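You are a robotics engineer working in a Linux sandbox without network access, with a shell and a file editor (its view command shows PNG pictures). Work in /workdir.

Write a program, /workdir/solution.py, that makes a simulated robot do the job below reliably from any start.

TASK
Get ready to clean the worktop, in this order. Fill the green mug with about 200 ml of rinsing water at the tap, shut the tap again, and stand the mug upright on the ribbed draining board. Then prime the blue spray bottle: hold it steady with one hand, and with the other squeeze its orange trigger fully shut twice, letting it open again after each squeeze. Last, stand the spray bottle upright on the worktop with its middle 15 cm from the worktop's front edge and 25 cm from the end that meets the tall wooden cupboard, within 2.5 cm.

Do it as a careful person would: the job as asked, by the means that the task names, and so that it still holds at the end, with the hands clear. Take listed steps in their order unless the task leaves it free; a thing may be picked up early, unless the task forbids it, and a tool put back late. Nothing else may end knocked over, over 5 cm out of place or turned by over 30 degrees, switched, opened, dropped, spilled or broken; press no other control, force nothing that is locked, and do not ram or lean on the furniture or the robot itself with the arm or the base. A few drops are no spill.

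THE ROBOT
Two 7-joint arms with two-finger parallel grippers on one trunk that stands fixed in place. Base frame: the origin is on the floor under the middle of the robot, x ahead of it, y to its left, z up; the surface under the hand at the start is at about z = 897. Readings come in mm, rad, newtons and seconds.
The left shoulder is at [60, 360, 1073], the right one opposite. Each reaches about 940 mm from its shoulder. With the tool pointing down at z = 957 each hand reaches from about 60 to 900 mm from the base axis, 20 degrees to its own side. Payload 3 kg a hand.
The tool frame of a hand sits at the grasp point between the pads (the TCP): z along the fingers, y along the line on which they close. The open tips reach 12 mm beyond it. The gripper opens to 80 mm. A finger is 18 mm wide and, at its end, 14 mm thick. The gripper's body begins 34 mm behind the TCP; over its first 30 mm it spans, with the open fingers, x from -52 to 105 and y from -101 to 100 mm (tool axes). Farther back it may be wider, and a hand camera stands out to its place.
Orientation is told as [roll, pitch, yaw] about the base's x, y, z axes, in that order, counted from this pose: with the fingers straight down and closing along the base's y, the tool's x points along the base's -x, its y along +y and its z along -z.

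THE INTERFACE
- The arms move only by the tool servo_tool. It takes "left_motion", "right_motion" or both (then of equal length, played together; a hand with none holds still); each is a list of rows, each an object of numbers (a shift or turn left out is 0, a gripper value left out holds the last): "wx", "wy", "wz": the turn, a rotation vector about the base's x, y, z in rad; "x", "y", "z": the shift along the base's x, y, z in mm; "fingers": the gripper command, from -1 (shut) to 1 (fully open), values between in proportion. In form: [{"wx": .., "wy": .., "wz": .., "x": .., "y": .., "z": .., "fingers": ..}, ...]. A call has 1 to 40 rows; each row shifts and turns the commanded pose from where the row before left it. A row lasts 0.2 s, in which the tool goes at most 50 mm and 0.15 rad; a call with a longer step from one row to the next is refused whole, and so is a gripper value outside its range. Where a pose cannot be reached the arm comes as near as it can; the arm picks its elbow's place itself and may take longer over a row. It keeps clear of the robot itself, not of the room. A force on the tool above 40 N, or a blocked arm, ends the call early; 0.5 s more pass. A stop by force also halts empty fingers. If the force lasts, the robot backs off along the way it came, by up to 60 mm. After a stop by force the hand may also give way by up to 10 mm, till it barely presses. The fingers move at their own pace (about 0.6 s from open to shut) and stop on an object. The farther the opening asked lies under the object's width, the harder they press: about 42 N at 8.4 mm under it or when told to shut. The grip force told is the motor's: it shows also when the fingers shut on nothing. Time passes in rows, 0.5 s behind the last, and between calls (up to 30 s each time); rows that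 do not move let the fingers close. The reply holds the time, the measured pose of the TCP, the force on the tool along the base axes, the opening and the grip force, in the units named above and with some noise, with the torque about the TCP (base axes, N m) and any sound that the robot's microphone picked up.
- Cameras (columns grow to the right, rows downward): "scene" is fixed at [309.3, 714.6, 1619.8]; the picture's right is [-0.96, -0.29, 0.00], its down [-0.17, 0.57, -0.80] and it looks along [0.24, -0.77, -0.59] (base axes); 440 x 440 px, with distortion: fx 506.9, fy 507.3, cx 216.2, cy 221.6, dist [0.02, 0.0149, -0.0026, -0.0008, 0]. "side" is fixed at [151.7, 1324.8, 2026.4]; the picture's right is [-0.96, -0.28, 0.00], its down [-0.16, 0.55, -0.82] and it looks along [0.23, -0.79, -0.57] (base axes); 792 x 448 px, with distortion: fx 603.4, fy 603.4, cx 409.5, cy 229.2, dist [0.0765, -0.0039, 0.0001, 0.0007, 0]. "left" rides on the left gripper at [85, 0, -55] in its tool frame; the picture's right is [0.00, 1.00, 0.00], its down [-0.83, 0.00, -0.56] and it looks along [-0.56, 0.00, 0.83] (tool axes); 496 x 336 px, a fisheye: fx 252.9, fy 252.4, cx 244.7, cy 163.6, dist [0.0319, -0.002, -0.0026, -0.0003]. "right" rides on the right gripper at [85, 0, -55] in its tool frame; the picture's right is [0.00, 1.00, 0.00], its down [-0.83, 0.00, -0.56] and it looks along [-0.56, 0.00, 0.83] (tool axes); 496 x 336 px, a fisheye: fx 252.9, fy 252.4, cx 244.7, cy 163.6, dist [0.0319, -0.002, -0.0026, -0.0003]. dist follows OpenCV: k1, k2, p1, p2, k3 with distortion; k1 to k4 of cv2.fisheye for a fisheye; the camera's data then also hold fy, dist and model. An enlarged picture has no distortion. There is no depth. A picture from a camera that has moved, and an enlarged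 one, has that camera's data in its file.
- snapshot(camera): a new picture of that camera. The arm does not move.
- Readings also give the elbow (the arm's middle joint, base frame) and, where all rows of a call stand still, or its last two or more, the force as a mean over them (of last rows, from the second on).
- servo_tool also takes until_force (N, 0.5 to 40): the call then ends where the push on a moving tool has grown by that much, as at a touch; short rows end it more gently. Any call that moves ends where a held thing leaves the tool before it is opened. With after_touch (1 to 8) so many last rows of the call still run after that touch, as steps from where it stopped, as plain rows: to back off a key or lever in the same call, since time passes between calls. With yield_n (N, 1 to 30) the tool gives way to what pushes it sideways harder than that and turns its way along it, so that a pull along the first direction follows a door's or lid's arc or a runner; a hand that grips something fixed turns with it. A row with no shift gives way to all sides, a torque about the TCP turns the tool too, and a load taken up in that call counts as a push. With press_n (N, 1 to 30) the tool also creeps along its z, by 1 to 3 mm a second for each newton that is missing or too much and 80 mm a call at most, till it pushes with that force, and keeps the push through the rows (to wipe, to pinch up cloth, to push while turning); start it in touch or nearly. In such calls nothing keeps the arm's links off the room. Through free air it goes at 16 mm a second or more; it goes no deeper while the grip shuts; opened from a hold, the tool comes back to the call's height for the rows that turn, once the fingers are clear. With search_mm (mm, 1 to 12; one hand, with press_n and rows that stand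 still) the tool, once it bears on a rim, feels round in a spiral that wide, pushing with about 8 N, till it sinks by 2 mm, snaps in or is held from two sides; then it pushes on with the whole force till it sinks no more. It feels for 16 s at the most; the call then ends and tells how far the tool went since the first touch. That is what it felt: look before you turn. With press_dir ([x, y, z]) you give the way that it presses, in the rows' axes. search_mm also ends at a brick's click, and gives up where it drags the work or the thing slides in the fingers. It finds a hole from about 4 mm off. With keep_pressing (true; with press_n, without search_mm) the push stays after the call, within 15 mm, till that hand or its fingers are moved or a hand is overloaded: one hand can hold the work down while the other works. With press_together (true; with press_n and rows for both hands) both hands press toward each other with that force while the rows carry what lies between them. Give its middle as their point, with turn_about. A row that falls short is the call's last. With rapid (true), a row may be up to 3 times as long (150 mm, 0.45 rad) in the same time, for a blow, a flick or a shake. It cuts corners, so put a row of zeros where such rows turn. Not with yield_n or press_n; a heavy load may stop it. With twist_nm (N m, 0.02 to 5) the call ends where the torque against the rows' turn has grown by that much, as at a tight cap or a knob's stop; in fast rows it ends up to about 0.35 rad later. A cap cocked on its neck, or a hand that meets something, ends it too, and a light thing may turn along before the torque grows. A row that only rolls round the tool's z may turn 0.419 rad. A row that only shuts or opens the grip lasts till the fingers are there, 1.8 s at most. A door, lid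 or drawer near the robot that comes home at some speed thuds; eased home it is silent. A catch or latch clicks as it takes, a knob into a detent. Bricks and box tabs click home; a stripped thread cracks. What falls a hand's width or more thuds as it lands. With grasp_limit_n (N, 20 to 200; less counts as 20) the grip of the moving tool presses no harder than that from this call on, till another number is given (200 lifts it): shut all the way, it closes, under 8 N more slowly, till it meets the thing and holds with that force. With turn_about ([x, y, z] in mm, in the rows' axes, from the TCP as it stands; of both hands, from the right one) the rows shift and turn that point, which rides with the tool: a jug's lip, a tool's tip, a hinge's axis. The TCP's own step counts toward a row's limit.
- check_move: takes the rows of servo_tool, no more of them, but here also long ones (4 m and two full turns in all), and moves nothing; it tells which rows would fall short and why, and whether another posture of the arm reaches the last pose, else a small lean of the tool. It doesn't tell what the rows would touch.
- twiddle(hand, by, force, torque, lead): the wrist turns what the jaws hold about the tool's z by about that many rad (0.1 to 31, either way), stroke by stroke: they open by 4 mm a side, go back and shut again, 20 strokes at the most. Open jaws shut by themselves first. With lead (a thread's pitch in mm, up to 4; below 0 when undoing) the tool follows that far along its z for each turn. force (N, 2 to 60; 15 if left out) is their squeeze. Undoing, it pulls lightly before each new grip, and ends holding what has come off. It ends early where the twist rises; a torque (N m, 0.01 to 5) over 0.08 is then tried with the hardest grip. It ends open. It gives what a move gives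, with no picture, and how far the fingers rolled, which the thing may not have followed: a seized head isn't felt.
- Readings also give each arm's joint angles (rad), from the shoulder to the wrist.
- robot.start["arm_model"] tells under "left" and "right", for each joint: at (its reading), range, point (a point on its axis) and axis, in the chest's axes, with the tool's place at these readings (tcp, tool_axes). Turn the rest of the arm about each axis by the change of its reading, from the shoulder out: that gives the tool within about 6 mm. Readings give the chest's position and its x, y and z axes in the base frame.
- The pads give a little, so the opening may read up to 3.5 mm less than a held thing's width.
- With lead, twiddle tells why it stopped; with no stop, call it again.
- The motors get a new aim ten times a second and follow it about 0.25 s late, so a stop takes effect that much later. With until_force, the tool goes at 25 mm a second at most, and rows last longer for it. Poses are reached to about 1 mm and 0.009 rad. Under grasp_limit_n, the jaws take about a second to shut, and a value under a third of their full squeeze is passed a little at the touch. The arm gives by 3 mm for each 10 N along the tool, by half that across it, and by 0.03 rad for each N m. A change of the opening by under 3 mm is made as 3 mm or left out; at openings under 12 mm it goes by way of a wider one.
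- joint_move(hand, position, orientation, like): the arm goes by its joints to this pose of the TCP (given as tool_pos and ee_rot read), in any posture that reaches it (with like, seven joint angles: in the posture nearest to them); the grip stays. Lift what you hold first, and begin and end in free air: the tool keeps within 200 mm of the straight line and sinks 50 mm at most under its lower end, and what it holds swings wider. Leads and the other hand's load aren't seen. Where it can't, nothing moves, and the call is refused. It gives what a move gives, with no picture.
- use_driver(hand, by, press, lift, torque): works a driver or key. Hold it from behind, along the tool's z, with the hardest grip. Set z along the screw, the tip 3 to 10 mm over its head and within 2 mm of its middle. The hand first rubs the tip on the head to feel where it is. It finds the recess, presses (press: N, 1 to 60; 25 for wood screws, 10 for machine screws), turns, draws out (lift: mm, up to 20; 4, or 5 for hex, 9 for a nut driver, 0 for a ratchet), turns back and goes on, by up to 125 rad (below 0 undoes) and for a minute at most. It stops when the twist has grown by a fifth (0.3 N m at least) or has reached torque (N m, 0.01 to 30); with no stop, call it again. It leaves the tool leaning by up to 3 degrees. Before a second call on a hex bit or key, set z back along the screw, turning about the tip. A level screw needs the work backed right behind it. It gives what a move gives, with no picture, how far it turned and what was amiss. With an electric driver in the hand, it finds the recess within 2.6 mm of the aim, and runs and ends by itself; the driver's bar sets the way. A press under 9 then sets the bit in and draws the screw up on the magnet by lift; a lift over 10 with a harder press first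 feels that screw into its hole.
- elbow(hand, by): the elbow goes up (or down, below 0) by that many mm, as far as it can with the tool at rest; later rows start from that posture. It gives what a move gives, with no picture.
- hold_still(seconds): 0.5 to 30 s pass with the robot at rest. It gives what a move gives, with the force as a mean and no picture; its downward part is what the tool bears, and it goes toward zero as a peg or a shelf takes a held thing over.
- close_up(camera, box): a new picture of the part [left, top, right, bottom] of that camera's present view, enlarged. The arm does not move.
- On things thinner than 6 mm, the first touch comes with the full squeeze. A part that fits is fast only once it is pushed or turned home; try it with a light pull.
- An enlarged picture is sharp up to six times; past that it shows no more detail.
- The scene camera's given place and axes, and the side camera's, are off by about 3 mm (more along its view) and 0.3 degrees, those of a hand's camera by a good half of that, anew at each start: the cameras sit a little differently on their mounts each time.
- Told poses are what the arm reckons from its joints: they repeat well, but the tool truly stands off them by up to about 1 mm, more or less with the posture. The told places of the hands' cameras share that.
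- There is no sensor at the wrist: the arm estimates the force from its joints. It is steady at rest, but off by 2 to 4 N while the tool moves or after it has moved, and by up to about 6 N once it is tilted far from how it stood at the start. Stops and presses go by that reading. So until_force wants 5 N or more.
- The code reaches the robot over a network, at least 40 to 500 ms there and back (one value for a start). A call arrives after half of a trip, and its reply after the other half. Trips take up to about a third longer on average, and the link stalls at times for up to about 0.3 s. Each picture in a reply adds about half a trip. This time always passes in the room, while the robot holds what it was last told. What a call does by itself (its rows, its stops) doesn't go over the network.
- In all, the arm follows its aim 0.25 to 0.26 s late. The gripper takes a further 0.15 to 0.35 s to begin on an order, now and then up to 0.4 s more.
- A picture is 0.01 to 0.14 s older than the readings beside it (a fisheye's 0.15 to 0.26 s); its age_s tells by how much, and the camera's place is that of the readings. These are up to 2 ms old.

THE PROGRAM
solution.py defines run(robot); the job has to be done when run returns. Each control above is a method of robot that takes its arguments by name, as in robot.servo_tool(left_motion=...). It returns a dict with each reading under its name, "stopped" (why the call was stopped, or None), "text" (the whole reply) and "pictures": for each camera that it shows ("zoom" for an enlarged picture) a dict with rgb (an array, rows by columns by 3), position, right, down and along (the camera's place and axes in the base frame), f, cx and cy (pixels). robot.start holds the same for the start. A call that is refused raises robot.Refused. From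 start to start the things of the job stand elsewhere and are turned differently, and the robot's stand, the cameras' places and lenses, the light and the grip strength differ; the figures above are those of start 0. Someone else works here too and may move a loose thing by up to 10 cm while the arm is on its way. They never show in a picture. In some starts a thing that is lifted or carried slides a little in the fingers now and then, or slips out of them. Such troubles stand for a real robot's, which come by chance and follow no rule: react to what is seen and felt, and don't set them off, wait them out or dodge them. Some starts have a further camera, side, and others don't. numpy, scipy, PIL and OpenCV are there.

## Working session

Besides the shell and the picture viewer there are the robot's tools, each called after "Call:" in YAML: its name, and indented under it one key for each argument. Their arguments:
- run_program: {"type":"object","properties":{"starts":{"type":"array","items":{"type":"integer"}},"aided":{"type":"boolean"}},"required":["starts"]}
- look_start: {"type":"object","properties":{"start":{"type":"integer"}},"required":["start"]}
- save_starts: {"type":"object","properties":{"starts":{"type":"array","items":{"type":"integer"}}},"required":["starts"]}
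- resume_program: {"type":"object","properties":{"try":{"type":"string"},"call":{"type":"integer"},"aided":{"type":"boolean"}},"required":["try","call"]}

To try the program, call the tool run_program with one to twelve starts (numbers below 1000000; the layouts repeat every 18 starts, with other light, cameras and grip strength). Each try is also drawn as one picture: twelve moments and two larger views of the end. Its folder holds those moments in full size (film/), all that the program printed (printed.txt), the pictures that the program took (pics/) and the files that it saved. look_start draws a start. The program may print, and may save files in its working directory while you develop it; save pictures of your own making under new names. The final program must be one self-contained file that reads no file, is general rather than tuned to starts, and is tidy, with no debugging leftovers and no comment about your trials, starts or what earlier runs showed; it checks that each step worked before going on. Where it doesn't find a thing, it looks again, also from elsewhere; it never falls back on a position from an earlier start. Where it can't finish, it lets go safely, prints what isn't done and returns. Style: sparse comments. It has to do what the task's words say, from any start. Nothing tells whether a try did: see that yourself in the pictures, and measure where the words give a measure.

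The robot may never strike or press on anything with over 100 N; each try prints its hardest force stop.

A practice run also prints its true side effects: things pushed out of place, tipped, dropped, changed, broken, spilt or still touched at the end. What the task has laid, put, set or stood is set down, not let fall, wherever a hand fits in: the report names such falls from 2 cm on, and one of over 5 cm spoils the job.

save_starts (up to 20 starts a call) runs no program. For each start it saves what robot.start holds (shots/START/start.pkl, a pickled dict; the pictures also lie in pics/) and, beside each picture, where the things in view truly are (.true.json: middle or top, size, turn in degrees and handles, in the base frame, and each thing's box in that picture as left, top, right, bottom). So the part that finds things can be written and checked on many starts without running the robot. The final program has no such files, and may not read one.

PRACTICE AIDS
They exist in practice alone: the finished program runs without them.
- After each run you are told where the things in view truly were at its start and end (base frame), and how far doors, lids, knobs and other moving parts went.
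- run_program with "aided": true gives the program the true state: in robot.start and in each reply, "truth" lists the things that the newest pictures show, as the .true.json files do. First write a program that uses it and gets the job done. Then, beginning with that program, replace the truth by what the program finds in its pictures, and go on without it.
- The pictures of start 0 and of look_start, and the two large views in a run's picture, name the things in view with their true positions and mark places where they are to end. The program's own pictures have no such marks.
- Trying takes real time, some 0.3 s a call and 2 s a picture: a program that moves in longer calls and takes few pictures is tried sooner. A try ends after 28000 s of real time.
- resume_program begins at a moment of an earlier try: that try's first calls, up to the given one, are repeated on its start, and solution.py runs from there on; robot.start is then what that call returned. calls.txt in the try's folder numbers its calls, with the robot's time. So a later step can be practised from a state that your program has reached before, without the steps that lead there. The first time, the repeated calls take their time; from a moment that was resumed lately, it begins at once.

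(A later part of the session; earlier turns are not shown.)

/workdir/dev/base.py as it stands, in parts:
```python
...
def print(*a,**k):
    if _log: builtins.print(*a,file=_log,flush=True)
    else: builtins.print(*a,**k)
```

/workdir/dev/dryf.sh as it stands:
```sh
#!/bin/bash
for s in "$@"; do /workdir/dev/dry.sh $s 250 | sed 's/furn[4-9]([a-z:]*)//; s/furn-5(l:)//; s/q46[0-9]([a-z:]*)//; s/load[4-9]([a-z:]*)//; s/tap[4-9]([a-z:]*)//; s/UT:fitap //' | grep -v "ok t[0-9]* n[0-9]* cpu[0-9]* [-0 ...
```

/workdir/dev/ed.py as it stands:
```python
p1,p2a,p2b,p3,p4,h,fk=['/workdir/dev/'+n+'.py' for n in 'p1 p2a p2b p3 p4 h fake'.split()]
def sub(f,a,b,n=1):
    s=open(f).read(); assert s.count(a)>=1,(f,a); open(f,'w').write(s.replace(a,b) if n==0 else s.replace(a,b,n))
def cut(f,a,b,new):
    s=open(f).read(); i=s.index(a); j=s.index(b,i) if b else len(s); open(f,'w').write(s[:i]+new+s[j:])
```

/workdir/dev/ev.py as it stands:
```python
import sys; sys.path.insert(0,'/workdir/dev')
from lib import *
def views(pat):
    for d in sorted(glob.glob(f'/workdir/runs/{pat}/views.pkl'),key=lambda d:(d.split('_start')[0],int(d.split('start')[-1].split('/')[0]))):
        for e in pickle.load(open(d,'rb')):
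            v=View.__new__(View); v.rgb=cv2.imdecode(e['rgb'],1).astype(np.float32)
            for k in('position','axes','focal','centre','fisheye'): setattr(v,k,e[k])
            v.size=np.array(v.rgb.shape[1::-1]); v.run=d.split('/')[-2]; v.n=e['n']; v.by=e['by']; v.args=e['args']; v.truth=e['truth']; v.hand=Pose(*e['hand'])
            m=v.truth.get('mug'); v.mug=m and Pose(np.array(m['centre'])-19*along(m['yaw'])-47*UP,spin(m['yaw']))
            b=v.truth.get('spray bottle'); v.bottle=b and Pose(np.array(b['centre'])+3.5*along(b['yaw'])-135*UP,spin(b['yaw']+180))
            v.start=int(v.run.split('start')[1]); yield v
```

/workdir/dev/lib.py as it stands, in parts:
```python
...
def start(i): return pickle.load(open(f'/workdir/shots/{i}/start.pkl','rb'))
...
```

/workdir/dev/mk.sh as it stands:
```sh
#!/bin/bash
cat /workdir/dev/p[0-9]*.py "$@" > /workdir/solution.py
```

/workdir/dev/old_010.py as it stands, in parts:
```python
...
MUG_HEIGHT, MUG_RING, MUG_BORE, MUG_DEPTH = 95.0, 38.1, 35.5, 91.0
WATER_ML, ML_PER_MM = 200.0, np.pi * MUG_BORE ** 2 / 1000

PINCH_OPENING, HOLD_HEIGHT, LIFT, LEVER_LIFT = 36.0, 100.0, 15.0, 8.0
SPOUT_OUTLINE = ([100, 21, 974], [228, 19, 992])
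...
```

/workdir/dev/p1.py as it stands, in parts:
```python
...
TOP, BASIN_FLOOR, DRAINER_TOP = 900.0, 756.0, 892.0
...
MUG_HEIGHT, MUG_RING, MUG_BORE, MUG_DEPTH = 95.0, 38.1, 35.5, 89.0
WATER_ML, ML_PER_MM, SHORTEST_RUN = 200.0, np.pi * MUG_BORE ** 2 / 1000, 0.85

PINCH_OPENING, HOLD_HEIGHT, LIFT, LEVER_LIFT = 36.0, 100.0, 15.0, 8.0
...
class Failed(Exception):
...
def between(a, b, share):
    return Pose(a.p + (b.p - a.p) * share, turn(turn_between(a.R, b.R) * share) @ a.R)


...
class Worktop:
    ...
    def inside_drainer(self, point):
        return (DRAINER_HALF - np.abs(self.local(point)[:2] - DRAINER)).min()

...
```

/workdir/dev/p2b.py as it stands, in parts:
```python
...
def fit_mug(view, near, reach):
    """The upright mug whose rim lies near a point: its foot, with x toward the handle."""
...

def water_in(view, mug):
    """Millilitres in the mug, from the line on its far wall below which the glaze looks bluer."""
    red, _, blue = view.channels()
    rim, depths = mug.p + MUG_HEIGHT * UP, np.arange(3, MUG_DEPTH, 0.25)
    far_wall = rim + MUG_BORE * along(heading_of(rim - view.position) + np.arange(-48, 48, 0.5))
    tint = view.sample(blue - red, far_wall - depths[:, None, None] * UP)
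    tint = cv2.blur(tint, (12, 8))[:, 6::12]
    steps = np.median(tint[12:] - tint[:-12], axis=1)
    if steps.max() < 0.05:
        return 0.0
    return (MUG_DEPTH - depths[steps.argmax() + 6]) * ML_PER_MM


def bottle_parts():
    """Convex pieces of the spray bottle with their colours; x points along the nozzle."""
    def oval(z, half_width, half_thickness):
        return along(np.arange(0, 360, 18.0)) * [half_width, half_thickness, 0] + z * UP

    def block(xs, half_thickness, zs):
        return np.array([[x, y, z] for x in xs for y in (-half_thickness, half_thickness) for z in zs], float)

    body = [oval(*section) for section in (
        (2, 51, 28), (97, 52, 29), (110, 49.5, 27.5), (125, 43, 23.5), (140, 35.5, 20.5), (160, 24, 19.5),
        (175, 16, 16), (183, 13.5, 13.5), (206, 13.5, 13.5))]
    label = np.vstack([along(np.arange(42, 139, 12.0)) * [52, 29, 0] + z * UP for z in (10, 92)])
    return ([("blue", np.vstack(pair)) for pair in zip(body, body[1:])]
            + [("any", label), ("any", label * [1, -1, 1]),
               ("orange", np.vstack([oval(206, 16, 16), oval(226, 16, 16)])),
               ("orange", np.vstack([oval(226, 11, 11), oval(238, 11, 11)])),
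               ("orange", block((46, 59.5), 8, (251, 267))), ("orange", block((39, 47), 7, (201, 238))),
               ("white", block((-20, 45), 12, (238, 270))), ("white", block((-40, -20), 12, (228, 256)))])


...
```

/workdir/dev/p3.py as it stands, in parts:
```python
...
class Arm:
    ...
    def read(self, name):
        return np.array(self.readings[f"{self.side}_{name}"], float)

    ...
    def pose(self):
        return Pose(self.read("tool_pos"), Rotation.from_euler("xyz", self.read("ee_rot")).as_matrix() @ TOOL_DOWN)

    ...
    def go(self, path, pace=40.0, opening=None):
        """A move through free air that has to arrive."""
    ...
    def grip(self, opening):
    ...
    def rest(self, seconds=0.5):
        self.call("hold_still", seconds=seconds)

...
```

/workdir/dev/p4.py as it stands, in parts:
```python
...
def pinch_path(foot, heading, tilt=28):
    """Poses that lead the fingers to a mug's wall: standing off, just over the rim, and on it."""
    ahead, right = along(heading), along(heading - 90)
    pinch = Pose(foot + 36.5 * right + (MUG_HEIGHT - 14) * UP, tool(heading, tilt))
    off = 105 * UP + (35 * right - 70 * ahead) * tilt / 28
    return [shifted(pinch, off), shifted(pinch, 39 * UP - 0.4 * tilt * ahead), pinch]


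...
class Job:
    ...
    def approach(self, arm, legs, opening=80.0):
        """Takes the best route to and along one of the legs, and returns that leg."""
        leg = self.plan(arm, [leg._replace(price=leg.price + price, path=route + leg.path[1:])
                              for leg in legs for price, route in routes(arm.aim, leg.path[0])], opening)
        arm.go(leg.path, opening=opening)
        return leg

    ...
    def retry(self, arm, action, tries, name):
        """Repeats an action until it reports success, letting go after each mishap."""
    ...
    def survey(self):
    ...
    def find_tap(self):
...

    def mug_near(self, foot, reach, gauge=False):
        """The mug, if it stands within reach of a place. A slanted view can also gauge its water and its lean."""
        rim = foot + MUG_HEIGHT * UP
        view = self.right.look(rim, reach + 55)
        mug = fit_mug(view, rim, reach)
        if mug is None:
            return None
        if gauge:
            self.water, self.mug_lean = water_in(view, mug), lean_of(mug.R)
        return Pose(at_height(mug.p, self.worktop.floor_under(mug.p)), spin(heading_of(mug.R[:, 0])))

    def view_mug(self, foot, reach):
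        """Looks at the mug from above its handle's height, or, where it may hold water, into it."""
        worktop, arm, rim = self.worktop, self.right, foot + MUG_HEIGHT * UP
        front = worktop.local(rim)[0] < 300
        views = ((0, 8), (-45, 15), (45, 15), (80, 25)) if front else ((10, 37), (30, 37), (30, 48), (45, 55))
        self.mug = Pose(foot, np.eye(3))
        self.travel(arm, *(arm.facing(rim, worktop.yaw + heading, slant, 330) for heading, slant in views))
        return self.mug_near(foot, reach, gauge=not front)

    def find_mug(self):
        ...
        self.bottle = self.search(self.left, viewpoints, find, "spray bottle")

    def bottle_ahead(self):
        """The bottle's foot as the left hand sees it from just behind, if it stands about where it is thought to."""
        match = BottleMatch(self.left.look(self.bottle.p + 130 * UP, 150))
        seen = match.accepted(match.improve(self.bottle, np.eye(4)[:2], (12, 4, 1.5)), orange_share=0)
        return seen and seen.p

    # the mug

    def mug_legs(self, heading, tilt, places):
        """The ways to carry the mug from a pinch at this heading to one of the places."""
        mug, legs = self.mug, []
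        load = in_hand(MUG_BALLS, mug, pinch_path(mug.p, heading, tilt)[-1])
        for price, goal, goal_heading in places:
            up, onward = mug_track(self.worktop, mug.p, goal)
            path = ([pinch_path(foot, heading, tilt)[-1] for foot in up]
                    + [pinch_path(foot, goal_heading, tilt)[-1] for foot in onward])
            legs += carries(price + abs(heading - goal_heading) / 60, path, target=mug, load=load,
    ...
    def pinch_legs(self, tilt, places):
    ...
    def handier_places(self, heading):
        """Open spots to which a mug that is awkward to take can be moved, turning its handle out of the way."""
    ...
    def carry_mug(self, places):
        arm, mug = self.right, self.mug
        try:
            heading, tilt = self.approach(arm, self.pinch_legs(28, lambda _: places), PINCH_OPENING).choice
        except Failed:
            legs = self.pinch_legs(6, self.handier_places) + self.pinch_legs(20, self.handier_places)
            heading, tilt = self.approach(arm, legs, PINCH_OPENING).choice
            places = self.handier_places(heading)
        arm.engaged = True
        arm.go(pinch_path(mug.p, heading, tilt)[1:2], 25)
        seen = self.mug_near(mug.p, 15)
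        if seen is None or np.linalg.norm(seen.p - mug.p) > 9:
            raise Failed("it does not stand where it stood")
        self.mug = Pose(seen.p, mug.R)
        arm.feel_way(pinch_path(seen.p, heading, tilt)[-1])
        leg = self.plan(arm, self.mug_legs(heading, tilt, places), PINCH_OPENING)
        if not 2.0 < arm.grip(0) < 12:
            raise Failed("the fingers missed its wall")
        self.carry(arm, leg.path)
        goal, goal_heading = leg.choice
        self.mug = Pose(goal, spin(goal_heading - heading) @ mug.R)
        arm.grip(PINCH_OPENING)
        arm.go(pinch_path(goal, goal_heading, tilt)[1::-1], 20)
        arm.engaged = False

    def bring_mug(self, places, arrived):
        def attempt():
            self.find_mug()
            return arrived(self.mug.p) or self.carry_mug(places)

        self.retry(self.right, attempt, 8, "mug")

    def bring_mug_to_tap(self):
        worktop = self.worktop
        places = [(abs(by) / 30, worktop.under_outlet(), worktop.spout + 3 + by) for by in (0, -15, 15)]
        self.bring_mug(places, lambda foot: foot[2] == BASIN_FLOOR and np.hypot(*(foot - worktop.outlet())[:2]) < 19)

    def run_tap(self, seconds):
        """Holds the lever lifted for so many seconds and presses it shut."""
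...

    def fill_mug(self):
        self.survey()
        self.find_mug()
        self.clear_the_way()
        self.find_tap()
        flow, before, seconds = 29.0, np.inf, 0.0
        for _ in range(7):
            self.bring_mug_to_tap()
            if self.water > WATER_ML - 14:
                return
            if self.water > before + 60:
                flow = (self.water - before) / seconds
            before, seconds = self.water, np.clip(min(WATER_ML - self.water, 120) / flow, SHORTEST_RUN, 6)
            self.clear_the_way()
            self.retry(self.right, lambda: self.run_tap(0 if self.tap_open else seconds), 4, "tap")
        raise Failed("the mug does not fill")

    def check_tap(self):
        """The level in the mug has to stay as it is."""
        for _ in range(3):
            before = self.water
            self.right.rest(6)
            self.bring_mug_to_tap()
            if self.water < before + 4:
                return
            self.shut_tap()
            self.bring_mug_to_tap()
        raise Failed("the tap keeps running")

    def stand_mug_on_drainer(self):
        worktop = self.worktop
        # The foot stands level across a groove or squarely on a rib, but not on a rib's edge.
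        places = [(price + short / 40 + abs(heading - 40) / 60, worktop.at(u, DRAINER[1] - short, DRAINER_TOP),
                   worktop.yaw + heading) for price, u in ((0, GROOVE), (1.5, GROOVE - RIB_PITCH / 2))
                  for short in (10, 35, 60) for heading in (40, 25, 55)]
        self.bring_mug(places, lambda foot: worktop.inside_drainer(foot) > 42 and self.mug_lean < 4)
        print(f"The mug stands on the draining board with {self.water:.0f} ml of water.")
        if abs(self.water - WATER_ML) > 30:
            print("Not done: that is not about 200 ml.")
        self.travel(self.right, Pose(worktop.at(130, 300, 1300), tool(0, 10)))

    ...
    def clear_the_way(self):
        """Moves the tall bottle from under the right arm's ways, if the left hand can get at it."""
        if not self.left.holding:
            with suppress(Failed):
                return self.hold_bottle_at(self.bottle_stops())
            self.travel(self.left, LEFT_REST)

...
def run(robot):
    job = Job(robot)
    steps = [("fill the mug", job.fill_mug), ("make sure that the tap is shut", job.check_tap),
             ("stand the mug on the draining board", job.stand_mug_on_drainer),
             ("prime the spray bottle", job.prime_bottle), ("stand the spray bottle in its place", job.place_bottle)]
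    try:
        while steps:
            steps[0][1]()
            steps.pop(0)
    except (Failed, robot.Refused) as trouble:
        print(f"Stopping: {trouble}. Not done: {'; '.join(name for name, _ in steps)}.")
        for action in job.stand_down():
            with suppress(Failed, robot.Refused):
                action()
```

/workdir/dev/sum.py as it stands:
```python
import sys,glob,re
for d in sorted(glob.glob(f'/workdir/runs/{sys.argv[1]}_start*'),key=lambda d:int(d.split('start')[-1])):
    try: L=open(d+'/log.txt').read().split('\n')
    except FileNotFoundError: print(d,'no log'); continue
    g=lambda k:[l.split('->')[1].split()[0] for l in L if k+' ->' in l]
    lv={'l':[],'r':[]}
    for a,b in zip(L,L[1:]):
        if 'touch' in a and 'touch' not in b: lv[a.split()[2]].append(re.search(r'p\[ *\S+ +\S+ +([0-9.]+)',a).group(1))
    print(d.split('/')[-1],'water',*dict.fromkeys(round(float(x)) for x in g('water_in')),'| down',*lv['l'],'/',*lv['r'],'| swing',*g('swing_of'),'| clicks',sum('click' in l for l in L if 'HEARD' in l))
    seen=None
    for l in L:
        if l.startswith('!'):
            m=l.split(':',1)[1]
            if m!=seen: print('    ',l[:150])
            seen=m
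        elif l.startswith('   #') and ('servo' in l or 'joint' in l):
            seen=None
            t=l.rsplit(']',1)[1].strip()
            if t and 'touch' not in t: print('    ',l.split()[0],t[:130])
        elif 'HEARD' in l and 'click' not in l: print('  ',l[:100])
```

```bash
cd /workdir; export OMP_NUM_THREADS=1; python - <<'E'
import sys; sys.path.insert(0,'/workdir/dev')
from ed import *
cut(p4,'''        try:
            heading, tilt = self.approach(arm, self.pinch_legs(28''','''        arm.engaged = True
        arm.go(pinch_path(mug.p, heading, tilt)[1:2], 25)''','''        try:
            heading, tilt = self.approach(arm, self.pinch_legs(28, lambda _: places), PINCH_OPENING).choice
        except Failed:
            legs = self.pinch_legs(6, self.handier_places) + self.pinch_legs(20, self.handier_places)
            heading, tilt = self.approach(arm, legs, PINCH_OPENING).choice
            places = []
        places = places + [(price + 20, *place) for price, *place in self.handier_places(heading)]
''')
cut(p4,'    def fill_mug(self):','    def check_tap(self):','''    def fill_mug(self):
        flow, before, seconds = TAP_FLOW, np.inf, 0.0
        for _ in range(7):
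            self.bring_mug_to_tap()
            if self.water > WATER_ML - 14:
                return
            if self.water > before + 60:
                flow = (TAP_FLOW + (self.water - before) / seconds) / 2
            before, seconds = self.water, np.clip(min(WATER_ML - self.water, 150) / flow, SHORTEST_RUN, 6)
            self.clear_the_way()
            self.retry(self.right, lambda: self.run_tap(0 if self.tap_open else seconds), 4, "tap")
        raise Failed("the mug does not fill")

''')
cut(p4,'''        self.bring_mug(places, lambda foot: worktop.inside_drainer''','''        print(f"The mug stands''','''
        def spilt():
            return self.water < WATER_ML - 25

        for _ in range(3):
            self.bring_mug(places, lambda foot: worktop.inside_drainer(foot) > 42 and self.mug_lean < 4
                           or foot[2] == BASIN_FLOOR and spilt())
            if not spilt():
                break
            self.fill_mug()
            self.check_tap()
        else:
            raise Failed("the mug keeps losing its water")
''')
sub(p4,'''        if abs(self.water - WATER_ML) > 30:
            print("Not done: that is not about 200 ml.")
''','''        if self.water > WATER_ML + 30:
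            print("Not done: that is more than about 200 ml.")
''')
sub(p4,'''    # the mug

''','''    def get_ready(self):
        self.survey()
        self.find_mug()
        self.clear_the_way()
        self.find_tap()

    # the mug

''')
sub(p4,'''    steps = [("fill the mug", job.fill_mug), ("make sure that the tap is shut", job.check_tap),
             ("stand the mug on the draining board", job.stand_mug_on_drainer),
             ("prime the spray bottle", job.prime_bottle), ("stand the spray bottle in its place", job.place_bottle)]
''','''    steps = [("find the mug and the tap", job.get_ready),
             ("fill the mug", job.fill_mug),
             ("make sure that the tap is shut", job.check_tap),
             ("stand the mug on the draining board", job.stand_mug_on_drainer),
             ("prime the spray bottle", job.prime_bottle),
             ("stand the spray bottle in its place", job.place_bottle)]
''')
sub(p1,'''WATER_ML, ML_PER_MM, SHORTEST_RUN = 200.0, np.pi * MUG_BORE ** 2 / 1000, 0.85
''','''WATER_ML, ML_PER_MM = 200.0, np.pi * MUG_BORE ** 2 / 1000
TAP_FLOW, SHORTEST_RUN = 27.5, 0.85  # ml a second with the lever at LEVER_LIFT; seconds for lifting and shutting it
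''')
E
cat > /tmp/a.py <<'E'
import sys; sys.path.insert(0,'/workdir/dev')
from ev import *
import inspect
src=open('/workdir/dev/p2b.py').read(); s=src[src.index('def water_in'):src.index('def bottle_parts')].replace('water_in','wi').replace('    if steps.max() < 0.05:','    i=steps.argmax(); return steps.max(), np.delete(steps,np.arange(max(i-16,0),min(i+17,len(steps)))).max(), (MUG_DEPTH-depths[i+6])*ML_PER_MM\n    if 0:')
exec(s)
import collections
R=collections.defaultdict(list)
for v in views('012_start*'):
    if v.by[:2]==['mug_near','view_mug'] and v.mug.p[0]>600:
        rim,r=v.args; m=fit_mug(v,rim,r-55)
        R[v.start].append('%.2f/%.2f'%wi(v,m)[:2])
for k,l in R.items(): print(k,*l)
E
python /tmp/a.py; dev/mk.sh dev/h.py; dev/dryf.sh 0 3
```

```text
18 0.01/0.01 0.11/0.01 0.11/0.01 0.12/0.01 0.12/0.01 0.10/0.01
19 0.01/0.01 0.14/0.00 0.13/0.01 0.13/0.01 0.13/0.01 0.12/0.02
20 0.01/0.01 0.13/0.01 0.14/0.01 0.13/0.01 0.13/0.01 0.09/0.00
21 0.01/0.01 0.14/0.01 0.15/0.01 0.15/0.01 0.15/0.01 0.13/0.02
22 0.01/0.01 0.13/0.01 0.13/0.01 0.13/0.01 0.14/0.01 0.12/0.01
23 0.01/0.01 0.14/0.01 0.15/0.01 0.14/0.01 0.15/0.01 0.13/0.02
24 0.01/0.01 0.15/0.01 0.16/0.01 0.16/0.01 0.16/0.01 0.13/0.01
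25 0.01/0.01 0.14/0.01 0.15/0.01 0.15/0.01 0.15/0.01 0.14/0.02
26 0.01/0.01 0.13/0.01 0.14/0.01 0.14/0.01 0.14/0.01 0.13/0.02
29 0.01/0.01 0.15/0.01 0.16/0.01 0.15/0.01 0.15/0.01 0.13/0.01
30 0.02/0.01 0.13/0.01 0.14/0.01 0.14/0.01 0.14/0.01 0.10/0.01
31 0.02/0.01 0.18/0.01 0.18/0.01 0.17/0.02 0.19/0.01 0.13/0.01
7 0 ok t247 n121 cpu23 115 >25 msw-25 10 >25 UT: |pl10 [494. 640.]  
0 3 ok t228 n108 cpu2 115 >40 25 >55 |pl1 [494. 665.] load1(r:camug)
16 3 ok t215 n106 cpu2 25 >55 25 >25 |pl0 [494. 665.] furn1(r:camug) 
1 3 ok t208 n98 cpu3 130 >40 40 >40 |pl1 [494. 640.]  load10(r:camug)
7 3 ok t259 n126 cpu11 130 UT:camug >40 msw-25 40 >40 |pl9 [494. 640.] 
17 3 ok t238 n115 cpu4 10 >40 msw-25 25 >25 |pl2 [494. 640.] 
```

```bash
cd /workdir; export OMP_NUM_THREADS=1; cat > dev/x_drop.py <<'E'


_go = Arm.go; _S = dict(k=0)
def _g(self, path, pace=40.0, opening=None):
    if self.side == "right" and self.holding and pace == 16:
        _S["k"] += 1
        if _S["k"] == _S["when"]:
            poses = [self.aim] + [p for p in path if isinstance(p, Pose)]
            i = int(_S["at"]); at = between(poses[i], poses[i + 1], _S["at"] - i)
            _go(self, poses[1:i + 1] + [at], pace)
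            self.grip(30); self.rest(1); self.grip(0)
            print("dropped at", self.pose.p.round(), "carry", _S["when"], "at", _S["at"], "of", len(poses) - 1)
            raise Failed("dropped")
    return _go(self, path, pace, opening)
Arm.go = _g
_run2 = run
def run(robot):
    m = [t for t in robot.start["truth"] if t["name"] == "mug"][0]["centre"]
    _S["when"], _S["at"] = {378: (1, 2.45), 390: (1, 2.98), 407: (2, 2.5), 364: (2, 3.5), 400: (2, 4.5), 452: (2, 5.0), 373: (2, 5.7), 414: (1, 2.2)}[round(m[0])]
    _run2(robot)
E
dev/mk.sh dev/h.py dev/x_drop.py
```

```text
(no output)
```

Call:
run_program:
  starts: [18,19,20,21,22,23]
  aided: true

```text
start 18: the program ran to its end; ended at 353 s after 173 calls; force stops 0; side effects: none; picture: runs/013_start18/film.png
truly, at the start (base frame, mm): mug middle [378.0, -236.0, 947.0], turned -123.0 degrees; draining board top [760.0, 125.0, 892.0], turned -90.0 degrees; spray bottle middle [489.0, 1.0, 1035.0], turned 90.0 degrees; spray bottle trigger middle [486.0, -35.0, 1126.0], turned to -0.0 degrees (shut 0.0, open 20.0); worktop middle [675.0, 599.0, 881.0], turned -90.0 degrees; tap lever middle [897.0, -89.0, 1041.0], turned to -0.0 degrees (shut 0.0, open 28.0)
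truly, at the end (base frame, mm): mug middle [727.0, 110.0, 940.0], turned -162.0 degrees; draining board top [760.0, 125.0, 892.0], turned -90.0 degrees; spray bottle middle [400.0, -303.0, 1035.0], turned 86.0 degrees; spray bottle trigger middle [398.0, -340.0, 1125.0], turned to -0.0 degrees (shut 0.0, open 20.0); worktop middle [675.0, 599.0, 881.0], turned -90.0 degrees
truly, parts that move: spray bottle trigger turns from 0 (shut) to 20 (open) degrees: -0 at the start, -0 to 20 on the way, -0 at the end; tap lever turns from 0 (shut) to 28 (open) degrees: -0 at the start, -0 to 7.3 on the way, 0 at the end; front ring knob turns from 0 (shut) to 270 (open) degrees: 0 at the start, 0 to 0 on the way, 0 at the end; tap spout turns from 0 (shut) to 62 (open) degrees: 45 at the start, 45 to 45 on the way, 45 at the end; back ring knob turns from 0 (shut) to 270 (open) degrees: 0 at the start, 0 to 0 on the way, 0 at the end; tap temperature dome turns from -45 (shut) to 45 (open) degrees: 0 at the start, -0.3 to 0.1 on the way, -0.2 at the end; washing-up liquid pump slides from 0 (shut) to 7 (open) mm: -0 at the start, -0 to -0 on the way, -0 at the end
dropped at [ 571. -277. 1006.] carry 1 at 2.45 of 5
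Trouble with the mug: dropped.
Trouble with the mug: it does not stand where it stood.
The mug stands on the draining board with 205 ml of water.
The spray bottle is primed.
The spray bottle stands in its place.

start 19: the program ran to its end; ended at 268 s after 193 calls; force stops 0; side effects: mug tipped; mug was dropped, not set down; mug was let fall 17 cm into its place; picture: runs/013_start19/film.png
truly, at the start (base frame, mm): mug middle [390.0, -180.0, 947.0], turned 15.0 degrees; draining board top [760.0, 225.0, 892.0], turned -90.0 degrees; spray bottle middle [460.0, 133.0, 1035.0], turned 90.0 degrees; spray bottle trigger middle [460.0, 97.0, 1125.0], turned to -0.0 degrees (shut 0.0, open 20.0); worktop middle [675.0, 699.0, 881.0], turned -90.0 degrees; cooker hood high fan button middle [604.0, 437.0, 1562.0], slid to -0.0 (shut 0.0, open 2.0)
truly, at the end (base frame, mm): mug middle [830.0, -276.0, 788.0], turned -97.0 degrees; draining board top [760.0, 225.0, 892.0], turned -90.0 degrees; spray bottle middle [463.0, 356.0, 1035.0], turned 89.0 degrees; spray bottle trigger middle [463.0, 319.0, 1125.0], turned to -0.0 degrees (shut 0.0, open 20.0); worktop middle [675.0, 699.0, 881.0], turned -90.0 degrees; front ring knob middle [613.0, 541.0, 913.0], turned to 0.0 degrees (shut 0.0, open 270.0); back ring knob middle [613.0, 661.0, 913.0], turned to 0.0 degrees (shut 0.0, open 270.0); dishwasher program dial middle [263.0, 487.0, 782.0], turned to 0.0 degrees (shut 0.0, open 240.0); saucepan lid middle [813.0, 533.0, 1019.0], turned 125.0 degrees; saucepan middle [765.0, 601.0, 953.0], turned 125.0 degrees; dirty cereal bowl middle [600.0, 875.0, 934.0], turned -90.0 degrees
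truly, parts that move: spray bottle trigger turns from 0 (shut) to 20 (open) degrees: -0 at the start, -0 to -0 on the way, -0 at the end; cooker hood high fan button slides from 0 (shut) to 2 (open) mm: -0 at the start, -0 to -0 on the way, -0 at the end; cooker hood low fan button slides from 0 (shut) to 2 (open) mm: -0 at the start, -0 to -0 on the way, -0 at the end; cooker hood light button slides from 0 (shut) to 2 (open) mm: -0 at the start, -0 to -0 on the way, -0 at the end; front ring knob turns from 0 (shut) to 270 (open) degrees: 0 at the start, 0 to 0 on the way, 0 at the end; dishwasher program dial turns from 0 (shut) to 240 (open) degrees: 0 at the start, 0 to 0 on the way, 0 at the end; back ring knob turns from 0 (shut) to 270 (open) degrees: 0 at the start, 0 to 0 on the way, 0 at the end; tap lever turns from 0 (shut) to 28 (open) degrees: -0 at the start, -0 to -0 on the way, -0 at the end
dropped at [ 742. -242. 1005.] carry 1 at 2.98 of 5
Trouble with the mug: dropped.
Trouble with the mug: the mug is not to be seen standing upright.
Trouble with the mug: the mug is not to be seen standing upright.
Trouble with the mug: the mug is not to be seen standing upright.
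Trouble with the mug: the mug is not to be seen standing upright.
Trouble with the mug: the mug is not to be seen standing upright.
Trouble with the mug: the mug is not to be seen standing upright.
Trouble with the mug: the mug is not to be seen standing upright.
Stopping: the mug could not be handled. Not done: fill the mug; make sure that the tap is shut; stand the mug on the draining board; prime the spray bottle; stand the spray bottle in its place.

start 20: the program ran to its end; ended at 396 s after 313 calls; force stops 0; side effects: mug tipped; mug was dropped, not set down; mug was let fall 9 cm into its place; picture: runs/013_start20/film.png
truly, at the start (base frame, mm): mug middle [407.0, -240.0, 947.0], turned -105.0 degrees; draining board top [760.0, 175.0, 892.0], turned -90.0 degrees; spray bottle middle [433.0, 20.0, 1035.0], turned 90.0 degrees; spray bottle trigger middle [433.0, -16.0, 1125.0], turned to -0.0 degrees (shut 0.0, open 20.0); worktop middle [675.0, 649.0, 881.0], turned -90.0 degrees; cooker hood high fan button middle [604.0, 387.0, 1562.0], slid to -0.0 (shut 0.0, open 2.0); cooker hood low fan button middle [604.0, 422.0, 1562.0], slid to -0.0 (shut 0.0, open 2.0); cooker hood light button middle [604.0, 472.0, 1562.0], slid to -0.0 (shut 0.0, open 2.0)
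truly, at the end (base frame, mm): mug middle [806.0, -340.0, 796.0], turned -113.0 degrees; draining board top [760.0, 175.0, 892.0], turned -90.0 degrees; spray bottle middle [463.0, 358.0, 1035.0], turned 89.0 degrees; spray bottle trigger middle [462.0, 322.0, 1125.0], turned to -0.0 degrees (shut 0.0, open 20.0); worktop middle [675.0, 649.0, 881.0], turned -90.0 degrees; front ring knob middle [613.0, 491.0, 913.0], turned to 0.0 degrees (shut 0.0, open 270.0); back ring knob middle [613.0, 611.0, 913.0], turned to 0.0 degrees (shut 0.0, open 270.0); tap spout middle [881.0, -72.0, 971.0], turned to 45.0 degrees (shut 0.0, open 62.0); tap lever middle [897.0, -39.0, 1041.0], turned to 0.0 degrees (shut 0.0, open 28.0); dishwasher program dial middle [263.0, 437.0, 782.0], turned to 0.0 degrees (shut 0.0, open 240.0); washing-up liquid pump middle [1052.0, -234.0, 1080.0], slid to -0.0 (shut 0.0, open 7.0); saucepan middle [765.0, 551.0, 953.0], turned 125.0 degrees; pump collar middle [1058.0, -237.0, 990.0], turned -96.0 degrees; tap temperature dome middle [929.0, -36.0, 1018.0], turned to -0.5 degrees (shut -45.0, open 45.0); saucepan lid middle [813.0, 483.0, 1019.0], turned 125.0 degrees; dirty cereal bowl middle [600.0, 825.0, 934.0], turned -90.0 degrees
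truly, parts that move: spray bottle trigger turns from 0 (shut) to 20 (open) degrees: -0 at the start, -0 to -0 on the way, -0 at the end; cooker hood high fan button slides from 0 (shut) to 2 (open) mm: -0 at the start, -0 to -0 on the way, -0 at the end; cooker hood low fan button slides from 0 (shut) to 2 (open) mm: -0 at the start, -0 to -0 on the way, -0 at the end; cooker hood light button slides from 0 (shut) to 2 (open) mm: -0 at the start, -0 to -0 on the way, -0 at the end; front ring knob turns from 0 (shut) to 270 (open) degrees: 0 at the start, 0 to 0 on the way, 0 at the end; dishwasher program dial turns from 0 (shut) to 240 (open) degrees: 0 at the start, 0 to 0 on the way, 0 at the end; back ring knob turns from 0 (shut) to 270 (open) degrees: 0 at the start, 0 to 0 on the way, 0 at the end; tap lever turns from 0 (shut) to 28 (open) degrees: -0 at the start, -0 to 7.7 on the way, 0 at the end
dropped at [ 751. -294.  929.] carry 2 at 2.5 of 8
Trouble with the mug: dropped.
Trouble with the mug: the mug is not to be seen standing upright.
Trouble with the mug: the mug is not to be seen standing upright.
Trouble with the mug: the mug is not to be seen standing upright.
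Trouble with the mug: the mug is not to be seen standing upright.
Trouble with the mug: the mug is not to be seen standing upright.
Trouble with the mug: the mug is not to be seen standing upright.
Trouble with the mug: the mug is not to be seen standing upright.
Stopping: the mug could not be handled. Not done: stand the mug on the draining board; prime the spray bottle; stand the spray bottle in its place.

start 21: the program ran to its end; ended at 418 s after 310 calls; force stops 0; side effects: mug tipped; mug was dropped, not set down; mug was let fall 16 cm into its place; picture: runs/013_start21/film.png
truly, at the start (base frame, mm): mug middle [364.0, -190.0, 947.0], turned -116.0 degrees; draining board top [760.0, 225.0, 892.0], turned -90.0 degrees; spray bottle middle [428.0, 121.0, 1035.0], turned 90.0 degrees; spray bottle trigger middle [428.0, 85.0, 1125.0], turned to -0.0 degrees (shut 0.0, open 20.0); worktop middle [675.0, 699.0, 881.0], turned -90.0 degrees; tap lever middle [897.0, 11.0, 1041.0], turned to -0.0 degrees (shut 0.0, open 28.0); tap temperature dome middle [929.0, 14.0, 1018.0], turned to 0.0 degrees (shut -45.0, open 45.0); tap spout middle [881.0, -22.0, 971.0], turned to 45.0 degrees (shut 0.0, open 62.0); cooker hood high fan button middle [604.0, 437.0, 1562.0], slid to -0.0 (shut 0.0, open 2.0)
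truly, at the end (base frame, mm): mug middle [745.0, -267.0, 812.0], turned -140.0 degrees; draining board top [760.0, 225.0, 892.0], turned -90.0 degrees; spray bottle middle [462.0, 358.0, 1035.0], turned 88.0 degrees; spray bottle trigger middle [461.0, 322.0, 1125.0], turned to -0.0 degrees (shut 0.0, open 20.0); worktop middle [675.0, 699.0, 881.0], turned -90.0 degrees; front ring knob middle [613.0, 541.0, 913.0], turned to 0.0 degrees (shut 0.0, open 270.0); back ring knob middle [613.0, 661.0, 913.0], turned to 0.0 degrees (shut 0.0, open 270.0); saucepan lid middle [813.0, 533.0, 1019.0], turned 125.0 degrees; saucepan middle [765.0, 601.0, 953.0], turned 125.0 degrees; dirty cereal bowl middle [600.0, 875.0, 934.0], turned -90.0 degrees
truly, parts that move: spray bottle trigger turns from 0 (shut) to 20 (open) degrees: -0 at the start, -0 to -0 on the way, -0 at the end; tap lever turns from 0 (shut) to 28 (open) degrees: -0 at the start, -0 to 7.5 on the way, 0 at the end; tap temperature dome turns from -45 (shut) to 45 (open) degrees: 0 at the start, -1.4 to 0 on the way, -0.9 at the end; tap spout turns from 0 (shut) to 62 (open) degrees: 45 at the start, 45 to 45 on the way, 45 at the end; cooker hood high fan button slides from 0 (shut) to 2 (open) mm: -0 at the start, -0 to -0 on the way, -0 at the end; cooker hood low fan button slides from 0 (shut) to 2 (open) mm: -0 at the start, -0 to -0 on the way, -0 at the end; cooker hood light button slides from 0 (shut) to 2 (open) mm: -0 at the start, -0 to -0 on the way, -0 at the end; front ring knob turns from 0 (shut) to 270 (open) degrees: 0 at the start, 0 to 0 on the way, 0 at the end
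dropped at [ 694. -222. 1004.] carry 2 at 3.5 of 8
Trouble with the mug: dropped.
Trouble with the mug: the mug is not to be seen standing upright.
Trouble with the mug: the mug is not to be seen standing upright.
Trouble with the mug: the mug is not to be seen standing upright.
Trouble with the mug: the mug is not to be seen standing upright.
Trouble with the mug: the mug is not to be seen standing upright.
Trouble with the mug: the mug is not to be seen standing upright.
Trouble with the mug: the mug is not to be seen standing upright.
Stopping: the mug could not be handled. Not done: stand the mug on the draining board; prime the spray bottle; stand the spray bottle in its place.

start 22: the program ran to its end; ended at 470 s after 305 calls; force stops 0; side effects: mug tipped; spilled 19 ml or g; mug was dropped, not set down; something was spilt; mug was let fall 17 cm into its place; picture: runs/013_start22/film.png
truly, at the start (base frame, mm): mug middle [400.0, -83.0, 947.0], turned -125.0 degrees; draining board top [760.0, 175.0, 892.0], turned -90.0 degrees; spray bottle middle [442.0, 119.0, 1035.0], turned 90.0 degrees; spray bottle trigger middle [442.0, 83.0, 1125.0], turned to -0.0 degrees (shut 0.0, open 20.0); worktop middle [675.0, 648.0, 881.0], turned -90.0 degrees; cooker hood high fan button middle [604.0, 386.0, 1562.0], slid to -0.0 (shut 0.0, open 2.0); front ring knob middle [613.0, 491.0, 913.0], turned to 0.0 degrees (shut 0.0, open 270.0); tap lever middle [897.0, -39.0, 1041.0], turned to -0.0 degrees (shut 0.0, open 28.0); tap spout middle [881.0, -73.0, 971.0], turned to 45.0 degrees (shut 0.0, open 62.0); saucepan lid middle [813.0, 483.0, 1019.0], turned 125.0 degrees; cooker hood low fan button middle [604.0, 421.0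, 1562.0], slid to -0.0 (shut 0.0, open 2.0); tap temperature dome middle [929.0, -36.0, 1018.0], turned to 0.0 degrees (shut -45.0, open 45.0); saucepan middle [765.0, 551.0, 953.0], turned 125.0 degrees
truly, at the end (base frame, mm): mug middle [798.0, -308.0, 787.0], turned 62.0 degrees; draining board top [760.0, 175.0, 892.0], turned -90.0 degrees; spray bottle middle [465.0, 357.0, 1035.0], turned 89.0 degrees; spray bottle trigger middle [465.0, 321.0, 1125.0], turned to -0.0 degrees (shut 0.0, open 20.0); worktop middle [675.0, 648.0, 881.0], turned -90.0 degrees; front ring knob middle [613.0, 491.0, 913.0], turned to 0.0 degrees (shut 0.0, open 270.0); back ring knob middle [613.0, 611.0, 913.0], turned to 0.0 degrees (shut 0.0, open 270.0); tap spout middle [881.0, -73.0, 971.0], turned to 45.0 degrees (shut 0.0, open 62.0); tap lever middle [897.0, -38.0, 1041.0], turned to -0.0 degrees (shut 0.0, open 28.0); washing-up liquid pump middle [1052.0, -235.0, 1080.0], slid to -0.0 (shut 0.0, open 7.0); saucepan middle [765.0, 551.0, 953.0], turned 125.0 degrees; pump collar middle [1058.0, -237.0, 990.0], turned -96.0 degrees; saucepan lid middle [813.0, 483.0, 1019.0], turned 125.0 degrees; tap temperature dome middle [929.0, -36.0, 1018.0], turned to -1.4 degrees (shut -45.0, open 45.0); dirty cereal bowl middle [600.0, 825.0, 934.0], turned -90.0 degrees; washing-up liquid bottle middle [1058.0, -237.0, 979.0], turned -96.0 degrees
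truly, parts that move: spray bottle trigger turns from 0 (shut) to 20 (open) degrees: -0 at the start, -0 to -0 on the way, -0 at the end; cooker hood high fan button slides from 0 (shut) to 2 (open) mm: -0 at the start, -0 to -0 on the way, -0 at the end; front ring knob turns from 0 (shut) to 270 (open) degrees: 0 at the start, 0 to 0 on the way, 0 at the end; tap lever turns from 0 (shut) to 28 (open) degrees: -0 at the start, -0 to 7.4 on the way, -0 at the end; tap spout turns from 0 (shut) to 62 (open) degrees: 45 at the start, 45 to 45 on the way, 45 at the end; cooker hood low fan button slides from 0 (shut) to 2 (open) mm: -0 at the start, -0 to -0 on the way, -0 at the end; tap temperature dome turns from -45 (shut) to 45 (open) degrees: 0 at the start, -2.1 to 0 on the way, -1.4 at the end; back ring knob turns from 0 (shut) to 270 (open) degrees: 0 at the start, 0 to 0 on the way, 0 at the end
dropped at [ 640. -201. 1004.] carry 2 at 4.5 of 8
Trouble with the mug: dropped.
Trouble with the mug: the mug is not to be seen standing upright.
Trouble with the mug: the mug is not to be seen standing upright.
Trouble with the mug: the mug is not to be seen standing upright.
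Trouble with the mug: the mug is not to be seen standing upright.
Trouble with the mug: the mug is not to be seen standing upright.
Trouble with the mug: the mug is not to be seen standing upright.
Trouble with the mug: the mug is not to be seen standing upright.
Stopping: the mug could not be handled. Not done: stand the mug on the draining board; prime the spray bottle; stand the spray bottle in its place.

start 23: the program ran to its end; ended at 544 s after 310 calls; force stops 0; side effects: mug tipped; spilled 10 ml or g; mug was dropped, not set down; something was spilt; mug was let fall 17 cm into its place; picture: runs/013_start23/film.png
truly, at the start (base frame, mm): mug middle [452.0, -132.0, 947.0], turned -19.0 degrees; draining board top [760.0, 225.0, 892.0], turned -90.0 degrees; spray bottle middle [447.0, 157.0, 1035.0], turned 90.0 degrees; spray bottle trigger middle [447.0, 121.0, 1125.0], turned to -0.0 degrees (shut 0.0, open 20.0); worktop middle [675.0, 699.0, 881.0], turned -90.0 degrees; front ring knob middle [613.0, 541.0, 913.0], turned to 0.0 degrees (shut 0.0, open 270.0); saucepan lid middle [813.0, 533.0, 1019.0], turned 125.0 degrees; tap lever middle [897.0, 11.0, 1041.0], turned to -0.0 degrees (shut 0.0, open 28.0); tap spout middle [881.0, -22.0, 971.0], turned to 45.0 degrees (shut 0.0, open 62.0)
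truly, at the end (base frame, mm): mug middle [746.0, -213.0, 787.0], turned -120.0 degrees; draining board top [760.0, 225.0, 892.0], turned -90.0 degrees; spray bottle middle [462.0, 356.0, 1035.0], turned 88.0 degrees; spray bottle trigger middle [461.0, 319.0, 1125.0], turned to -0.0 degrees (shut 0.0, open 20.0); worktop middle [675.0, 699.0, 881.0], turned -90.0 degrees; front ring knob middle [613.0, 541.0, 913.0], turned to 0.0 degrees (shut 0.0, open 270.0); back ring knob middle [613.0, 661.0, 913.0], turned to 0.0 degrees (shut 0.0, open 270.0); saucepan lid middle [813.0, 533.0, 1019.0], turned 125.0 degrees; saucepan middle [765.0, 601.0, 953.0], turned 125.0 degrees; dirty cereal bowl middle [600.0, 875.0, 934.0], turned -90.0 degrees
truly, parts that move: spray bottle trigger turns from 0 (shut) to 20 (open) degrees: -0 at the start, -0 to -0 on the way, -0 at the end; front ring knob turns from 0 (shut) to 270 (open) degrees: 0 at the start, 0 to 0 on the way, 0 at the end; tap lever turns from 0 (shut) to 28 (open) degrees: -0 at the start, -0 to 7.2 on the way, 0 at the end; tap spout turns from 0 (shut) to 62 (open) degrees: 45 at the start, 45 to 45 on the way, 45 at the end; back ring knob turns from 0 (shut) to 270 (open) degrees: 0 at the start, 0 to 0 on the way, 0 at the end; tap temperature dome turns from -45 (shut) to 45 (open) degrees: 0 at the start, -1.4 to 0 on the way, -0.6 at the end; washing-up liquid pump slides from 0 (shut) to 7 (open) mm: -0 at the start, -0 to -0 on the way, -0 at the end
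dropped at [ 635. -103. 1003.] carry 2 at 5.0 of 8
Trouble with the mug: dropped.
Trouble with the mug: the mug is not to be seen standing upright.
Trouble with the mug: the mug is not to be seen standing upright.
Trouble with the mug: the mug is not to be seen standing upright.
Trouble with the mug: the mug is not to be seen standing upright.
Trouble with the mug: the mug is not to be seen standing upright.
Trouble with the mug: the mug is not to be seen standing upright.
Trouble with the mug: the mug is not to be seen standing upright.
Stopping: the mug could not be handled. Not done: stand the mug on the draining board; prime the spray bottle; stand the spray bottle in its place.
```

```bash
cd /workdir; export OMP_NUM_THREADS=1; grep -n -A32 "^! carry_mug: dropped" runs/013_start18/log.txt | sed 's/ q\[.*\]//; s/ bot .*//' | cut -c1-150; for r in 009 010 012 013; do python dev/sum.py $r | grep "^0\|left the tool" | grep -v carry_bottle | sed 's/water.*| down/down/; s/| swing.*//'; done
```

```text
91:! carry_mug: dropped
92-let_go
93-   #56 t106 r servo n40 p[ 424.3 -222.9 1003.2] e207.2 w5.2 g44.9 F[ 1.4 -2.3  1.5] stopped in row 4 (right hand): touch
94-   #57 t108 r servo n40 p[ 423.6 -223.  1003.1] e207.1 w5.2 g45.0 F[ 0.8 -1.1  0.6] stopped in row 4 (right hand): touch
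95-   #58 t109 r servo n1 p[ 423.4 -221.9 1002.8] e1.2 w36.3 g0.0 F[-1.2 -0.1 -0.5] 
96-   #59 t111 r servo n5 p[ 421.3 -243.5 1042. ] e1.2 w36.3 g0.0 F[ 2.1  0.  -1.4] 
97-find_mug
98-  plan -> leg(0.0,None,[],n1) cpu0.0
99-   #60 t114 r servo n14 p[ 406.7 -220.1 1242. ] e1.0 w79.5 g0.0 F[ 0.3 -0.9 -1.9] 
100-   #61 rest w79.5 F[ 0.2 -0.9 -1.9]
101-   #62 close_up r TRUTH mug [ 387.2 -217.4  947. ] h-130 t0
102-  fit_mug -> P([ 386.  -217.6  900.9] h-129)
103-carry_mug
104-  plan -> leg(0.8,['86.1', '28'],[],n1) cpu0.1
105-   #63 t120 r servo n14 p[ 451.2 -291.7 1086.6] e1.6 w36.6 g0.1 F[ 1.7 -0.8  0. ] 
106-   #64 t122 r servo n6 p[ 420.5 -230.6 1021. ] e1.7 w36.6 g0.1 F[ 1.9 -2.1 -1.6] 
107-   #65 rest w36.6 F[ 2.2 -2.  -1.9]
108-   #66 close_up r TRUTH mug [ 426.4 -297.8  947. ] h-127 t0
109-  fit_mug -> None
110-! carry_mug: it does not stand where it stood
111-let_go
112-   #67 t125 r servo n1 p[ 420.6 -230.9 1021.1] e1.6 w61.4 g0.1 F[ 1.5 -1.5 -2.2] 
113-   #68 t127 r servo n6 p[ 419.9 -251.9 1060.5] e1.0 w61.4 g0.2 F[ 0.8 -1.9 -1.4] 
114-find_mug
115-  plan -> leg(0.0,None,[],n1) cpu0.0
116-   #69 t130 r servo n14 p[ 404.5 -216.5 1242.6] e1.6 w79.9 g0.0 F[-0.6  0.4 -1.6] 
117-   #70 rest w79.9 F[-0.5  0.1 -1.4]
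118-   #71 close_up r TRUTH mug [ 426.4 -297.8  947. ] h-127 t0
119-  fit_mug -> None
120-  plan -> leg(0.0,None,[],n1) cpu0.0
121-   #72 t134 r servo n5 p[ 388.3 -289.6 1320.4] e1.8 w79.9 g0.1 F[-2.7  0.  -1.9] 
122-   #73 rest w79.9 F[-2.4 -0.1 -2. ]
123-   #74 snapshot r TRUTH mug [ 426.4 -297.8  947. ] h-127 t0
009_start1 down / 
009_start2 down / 
009_start3 down / 
009_start5 down / 
009_start6 down / 
009_start7 down / 
009_start8 down / 
     #24 stopped in row 10 (left hand): the held thing left the tool; the commanded pose is now the measured one
009_start14 down / 
010_start7 down 1001. 999.9 1016.3 / 837.4 973.2 
     #27 stopped in row 15 (left hand): the held thing left the tool
010_start8 down 1000.3 1000.1 1000.2 / 841.3 975.5 
010_start9 down 999.8 999.9 999.9 / 839.9 975.5 
010_start10 down 1001. 1016.8 1016.3 999.9 / 837.1 991.7 
010_start14 down 1000.2 1000.2 1000.2 / 838.8 974.2 
010_start15 down 1000.1 1000.4 1000.1 / 837.2 975.3 
010_start16 down 1003.2 1000.1 1005.2 / 837.1 972.1 
010_start17 down 1000.6 1013.7 1000.6 / 836.7 976.9 
012_start18 down 1000.1 1000. 999.9 / 838.3 976.3 
012_start19 down 999.8 999.7 1000.2 / 837. 973.5 
012_start20 down 1000.6 999.6 1000. / 837.7 975.9 
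012_start21 down 999.9 1000.2 1000. / 837.1 972.6 
012_start22 down 1000.8 999.5 1000. / 837.9 974.4 
012_start23 down 1000.6 999.2 999.1 / 836.5 973.1 
012_start24 down 1016.8 1000.8 1017.2 / 837.2 977.7 
012_start25 down 1000.5 999.8 999.9 / 836.8 972.9 
012_start26 down 1000.3 1000. 1000.5 / 837.4 972.9 
012_start29 down 1000.4 1016. 1000.2 / 837.1 974.7 
012_start30 down 1000. 999.8 999.8 / 837.9 978.9 
012_start31 down 1000.2 1000.1 1000.2 / 837.9 974.9 
013_start18 down 999.9 999.5 1000. / 1003.1 837.3 975.6 
013_start19 down 999.9 1000.2 / 
013_start20 down 1000.2 1000.1 / 837.6 
013_start21 down 1000.2 1000.1 / 837.2 
013_start22 down 1000.4 999.3 / 837.5 
013_start23 down 1000.5 999.6 / 836.7 
```

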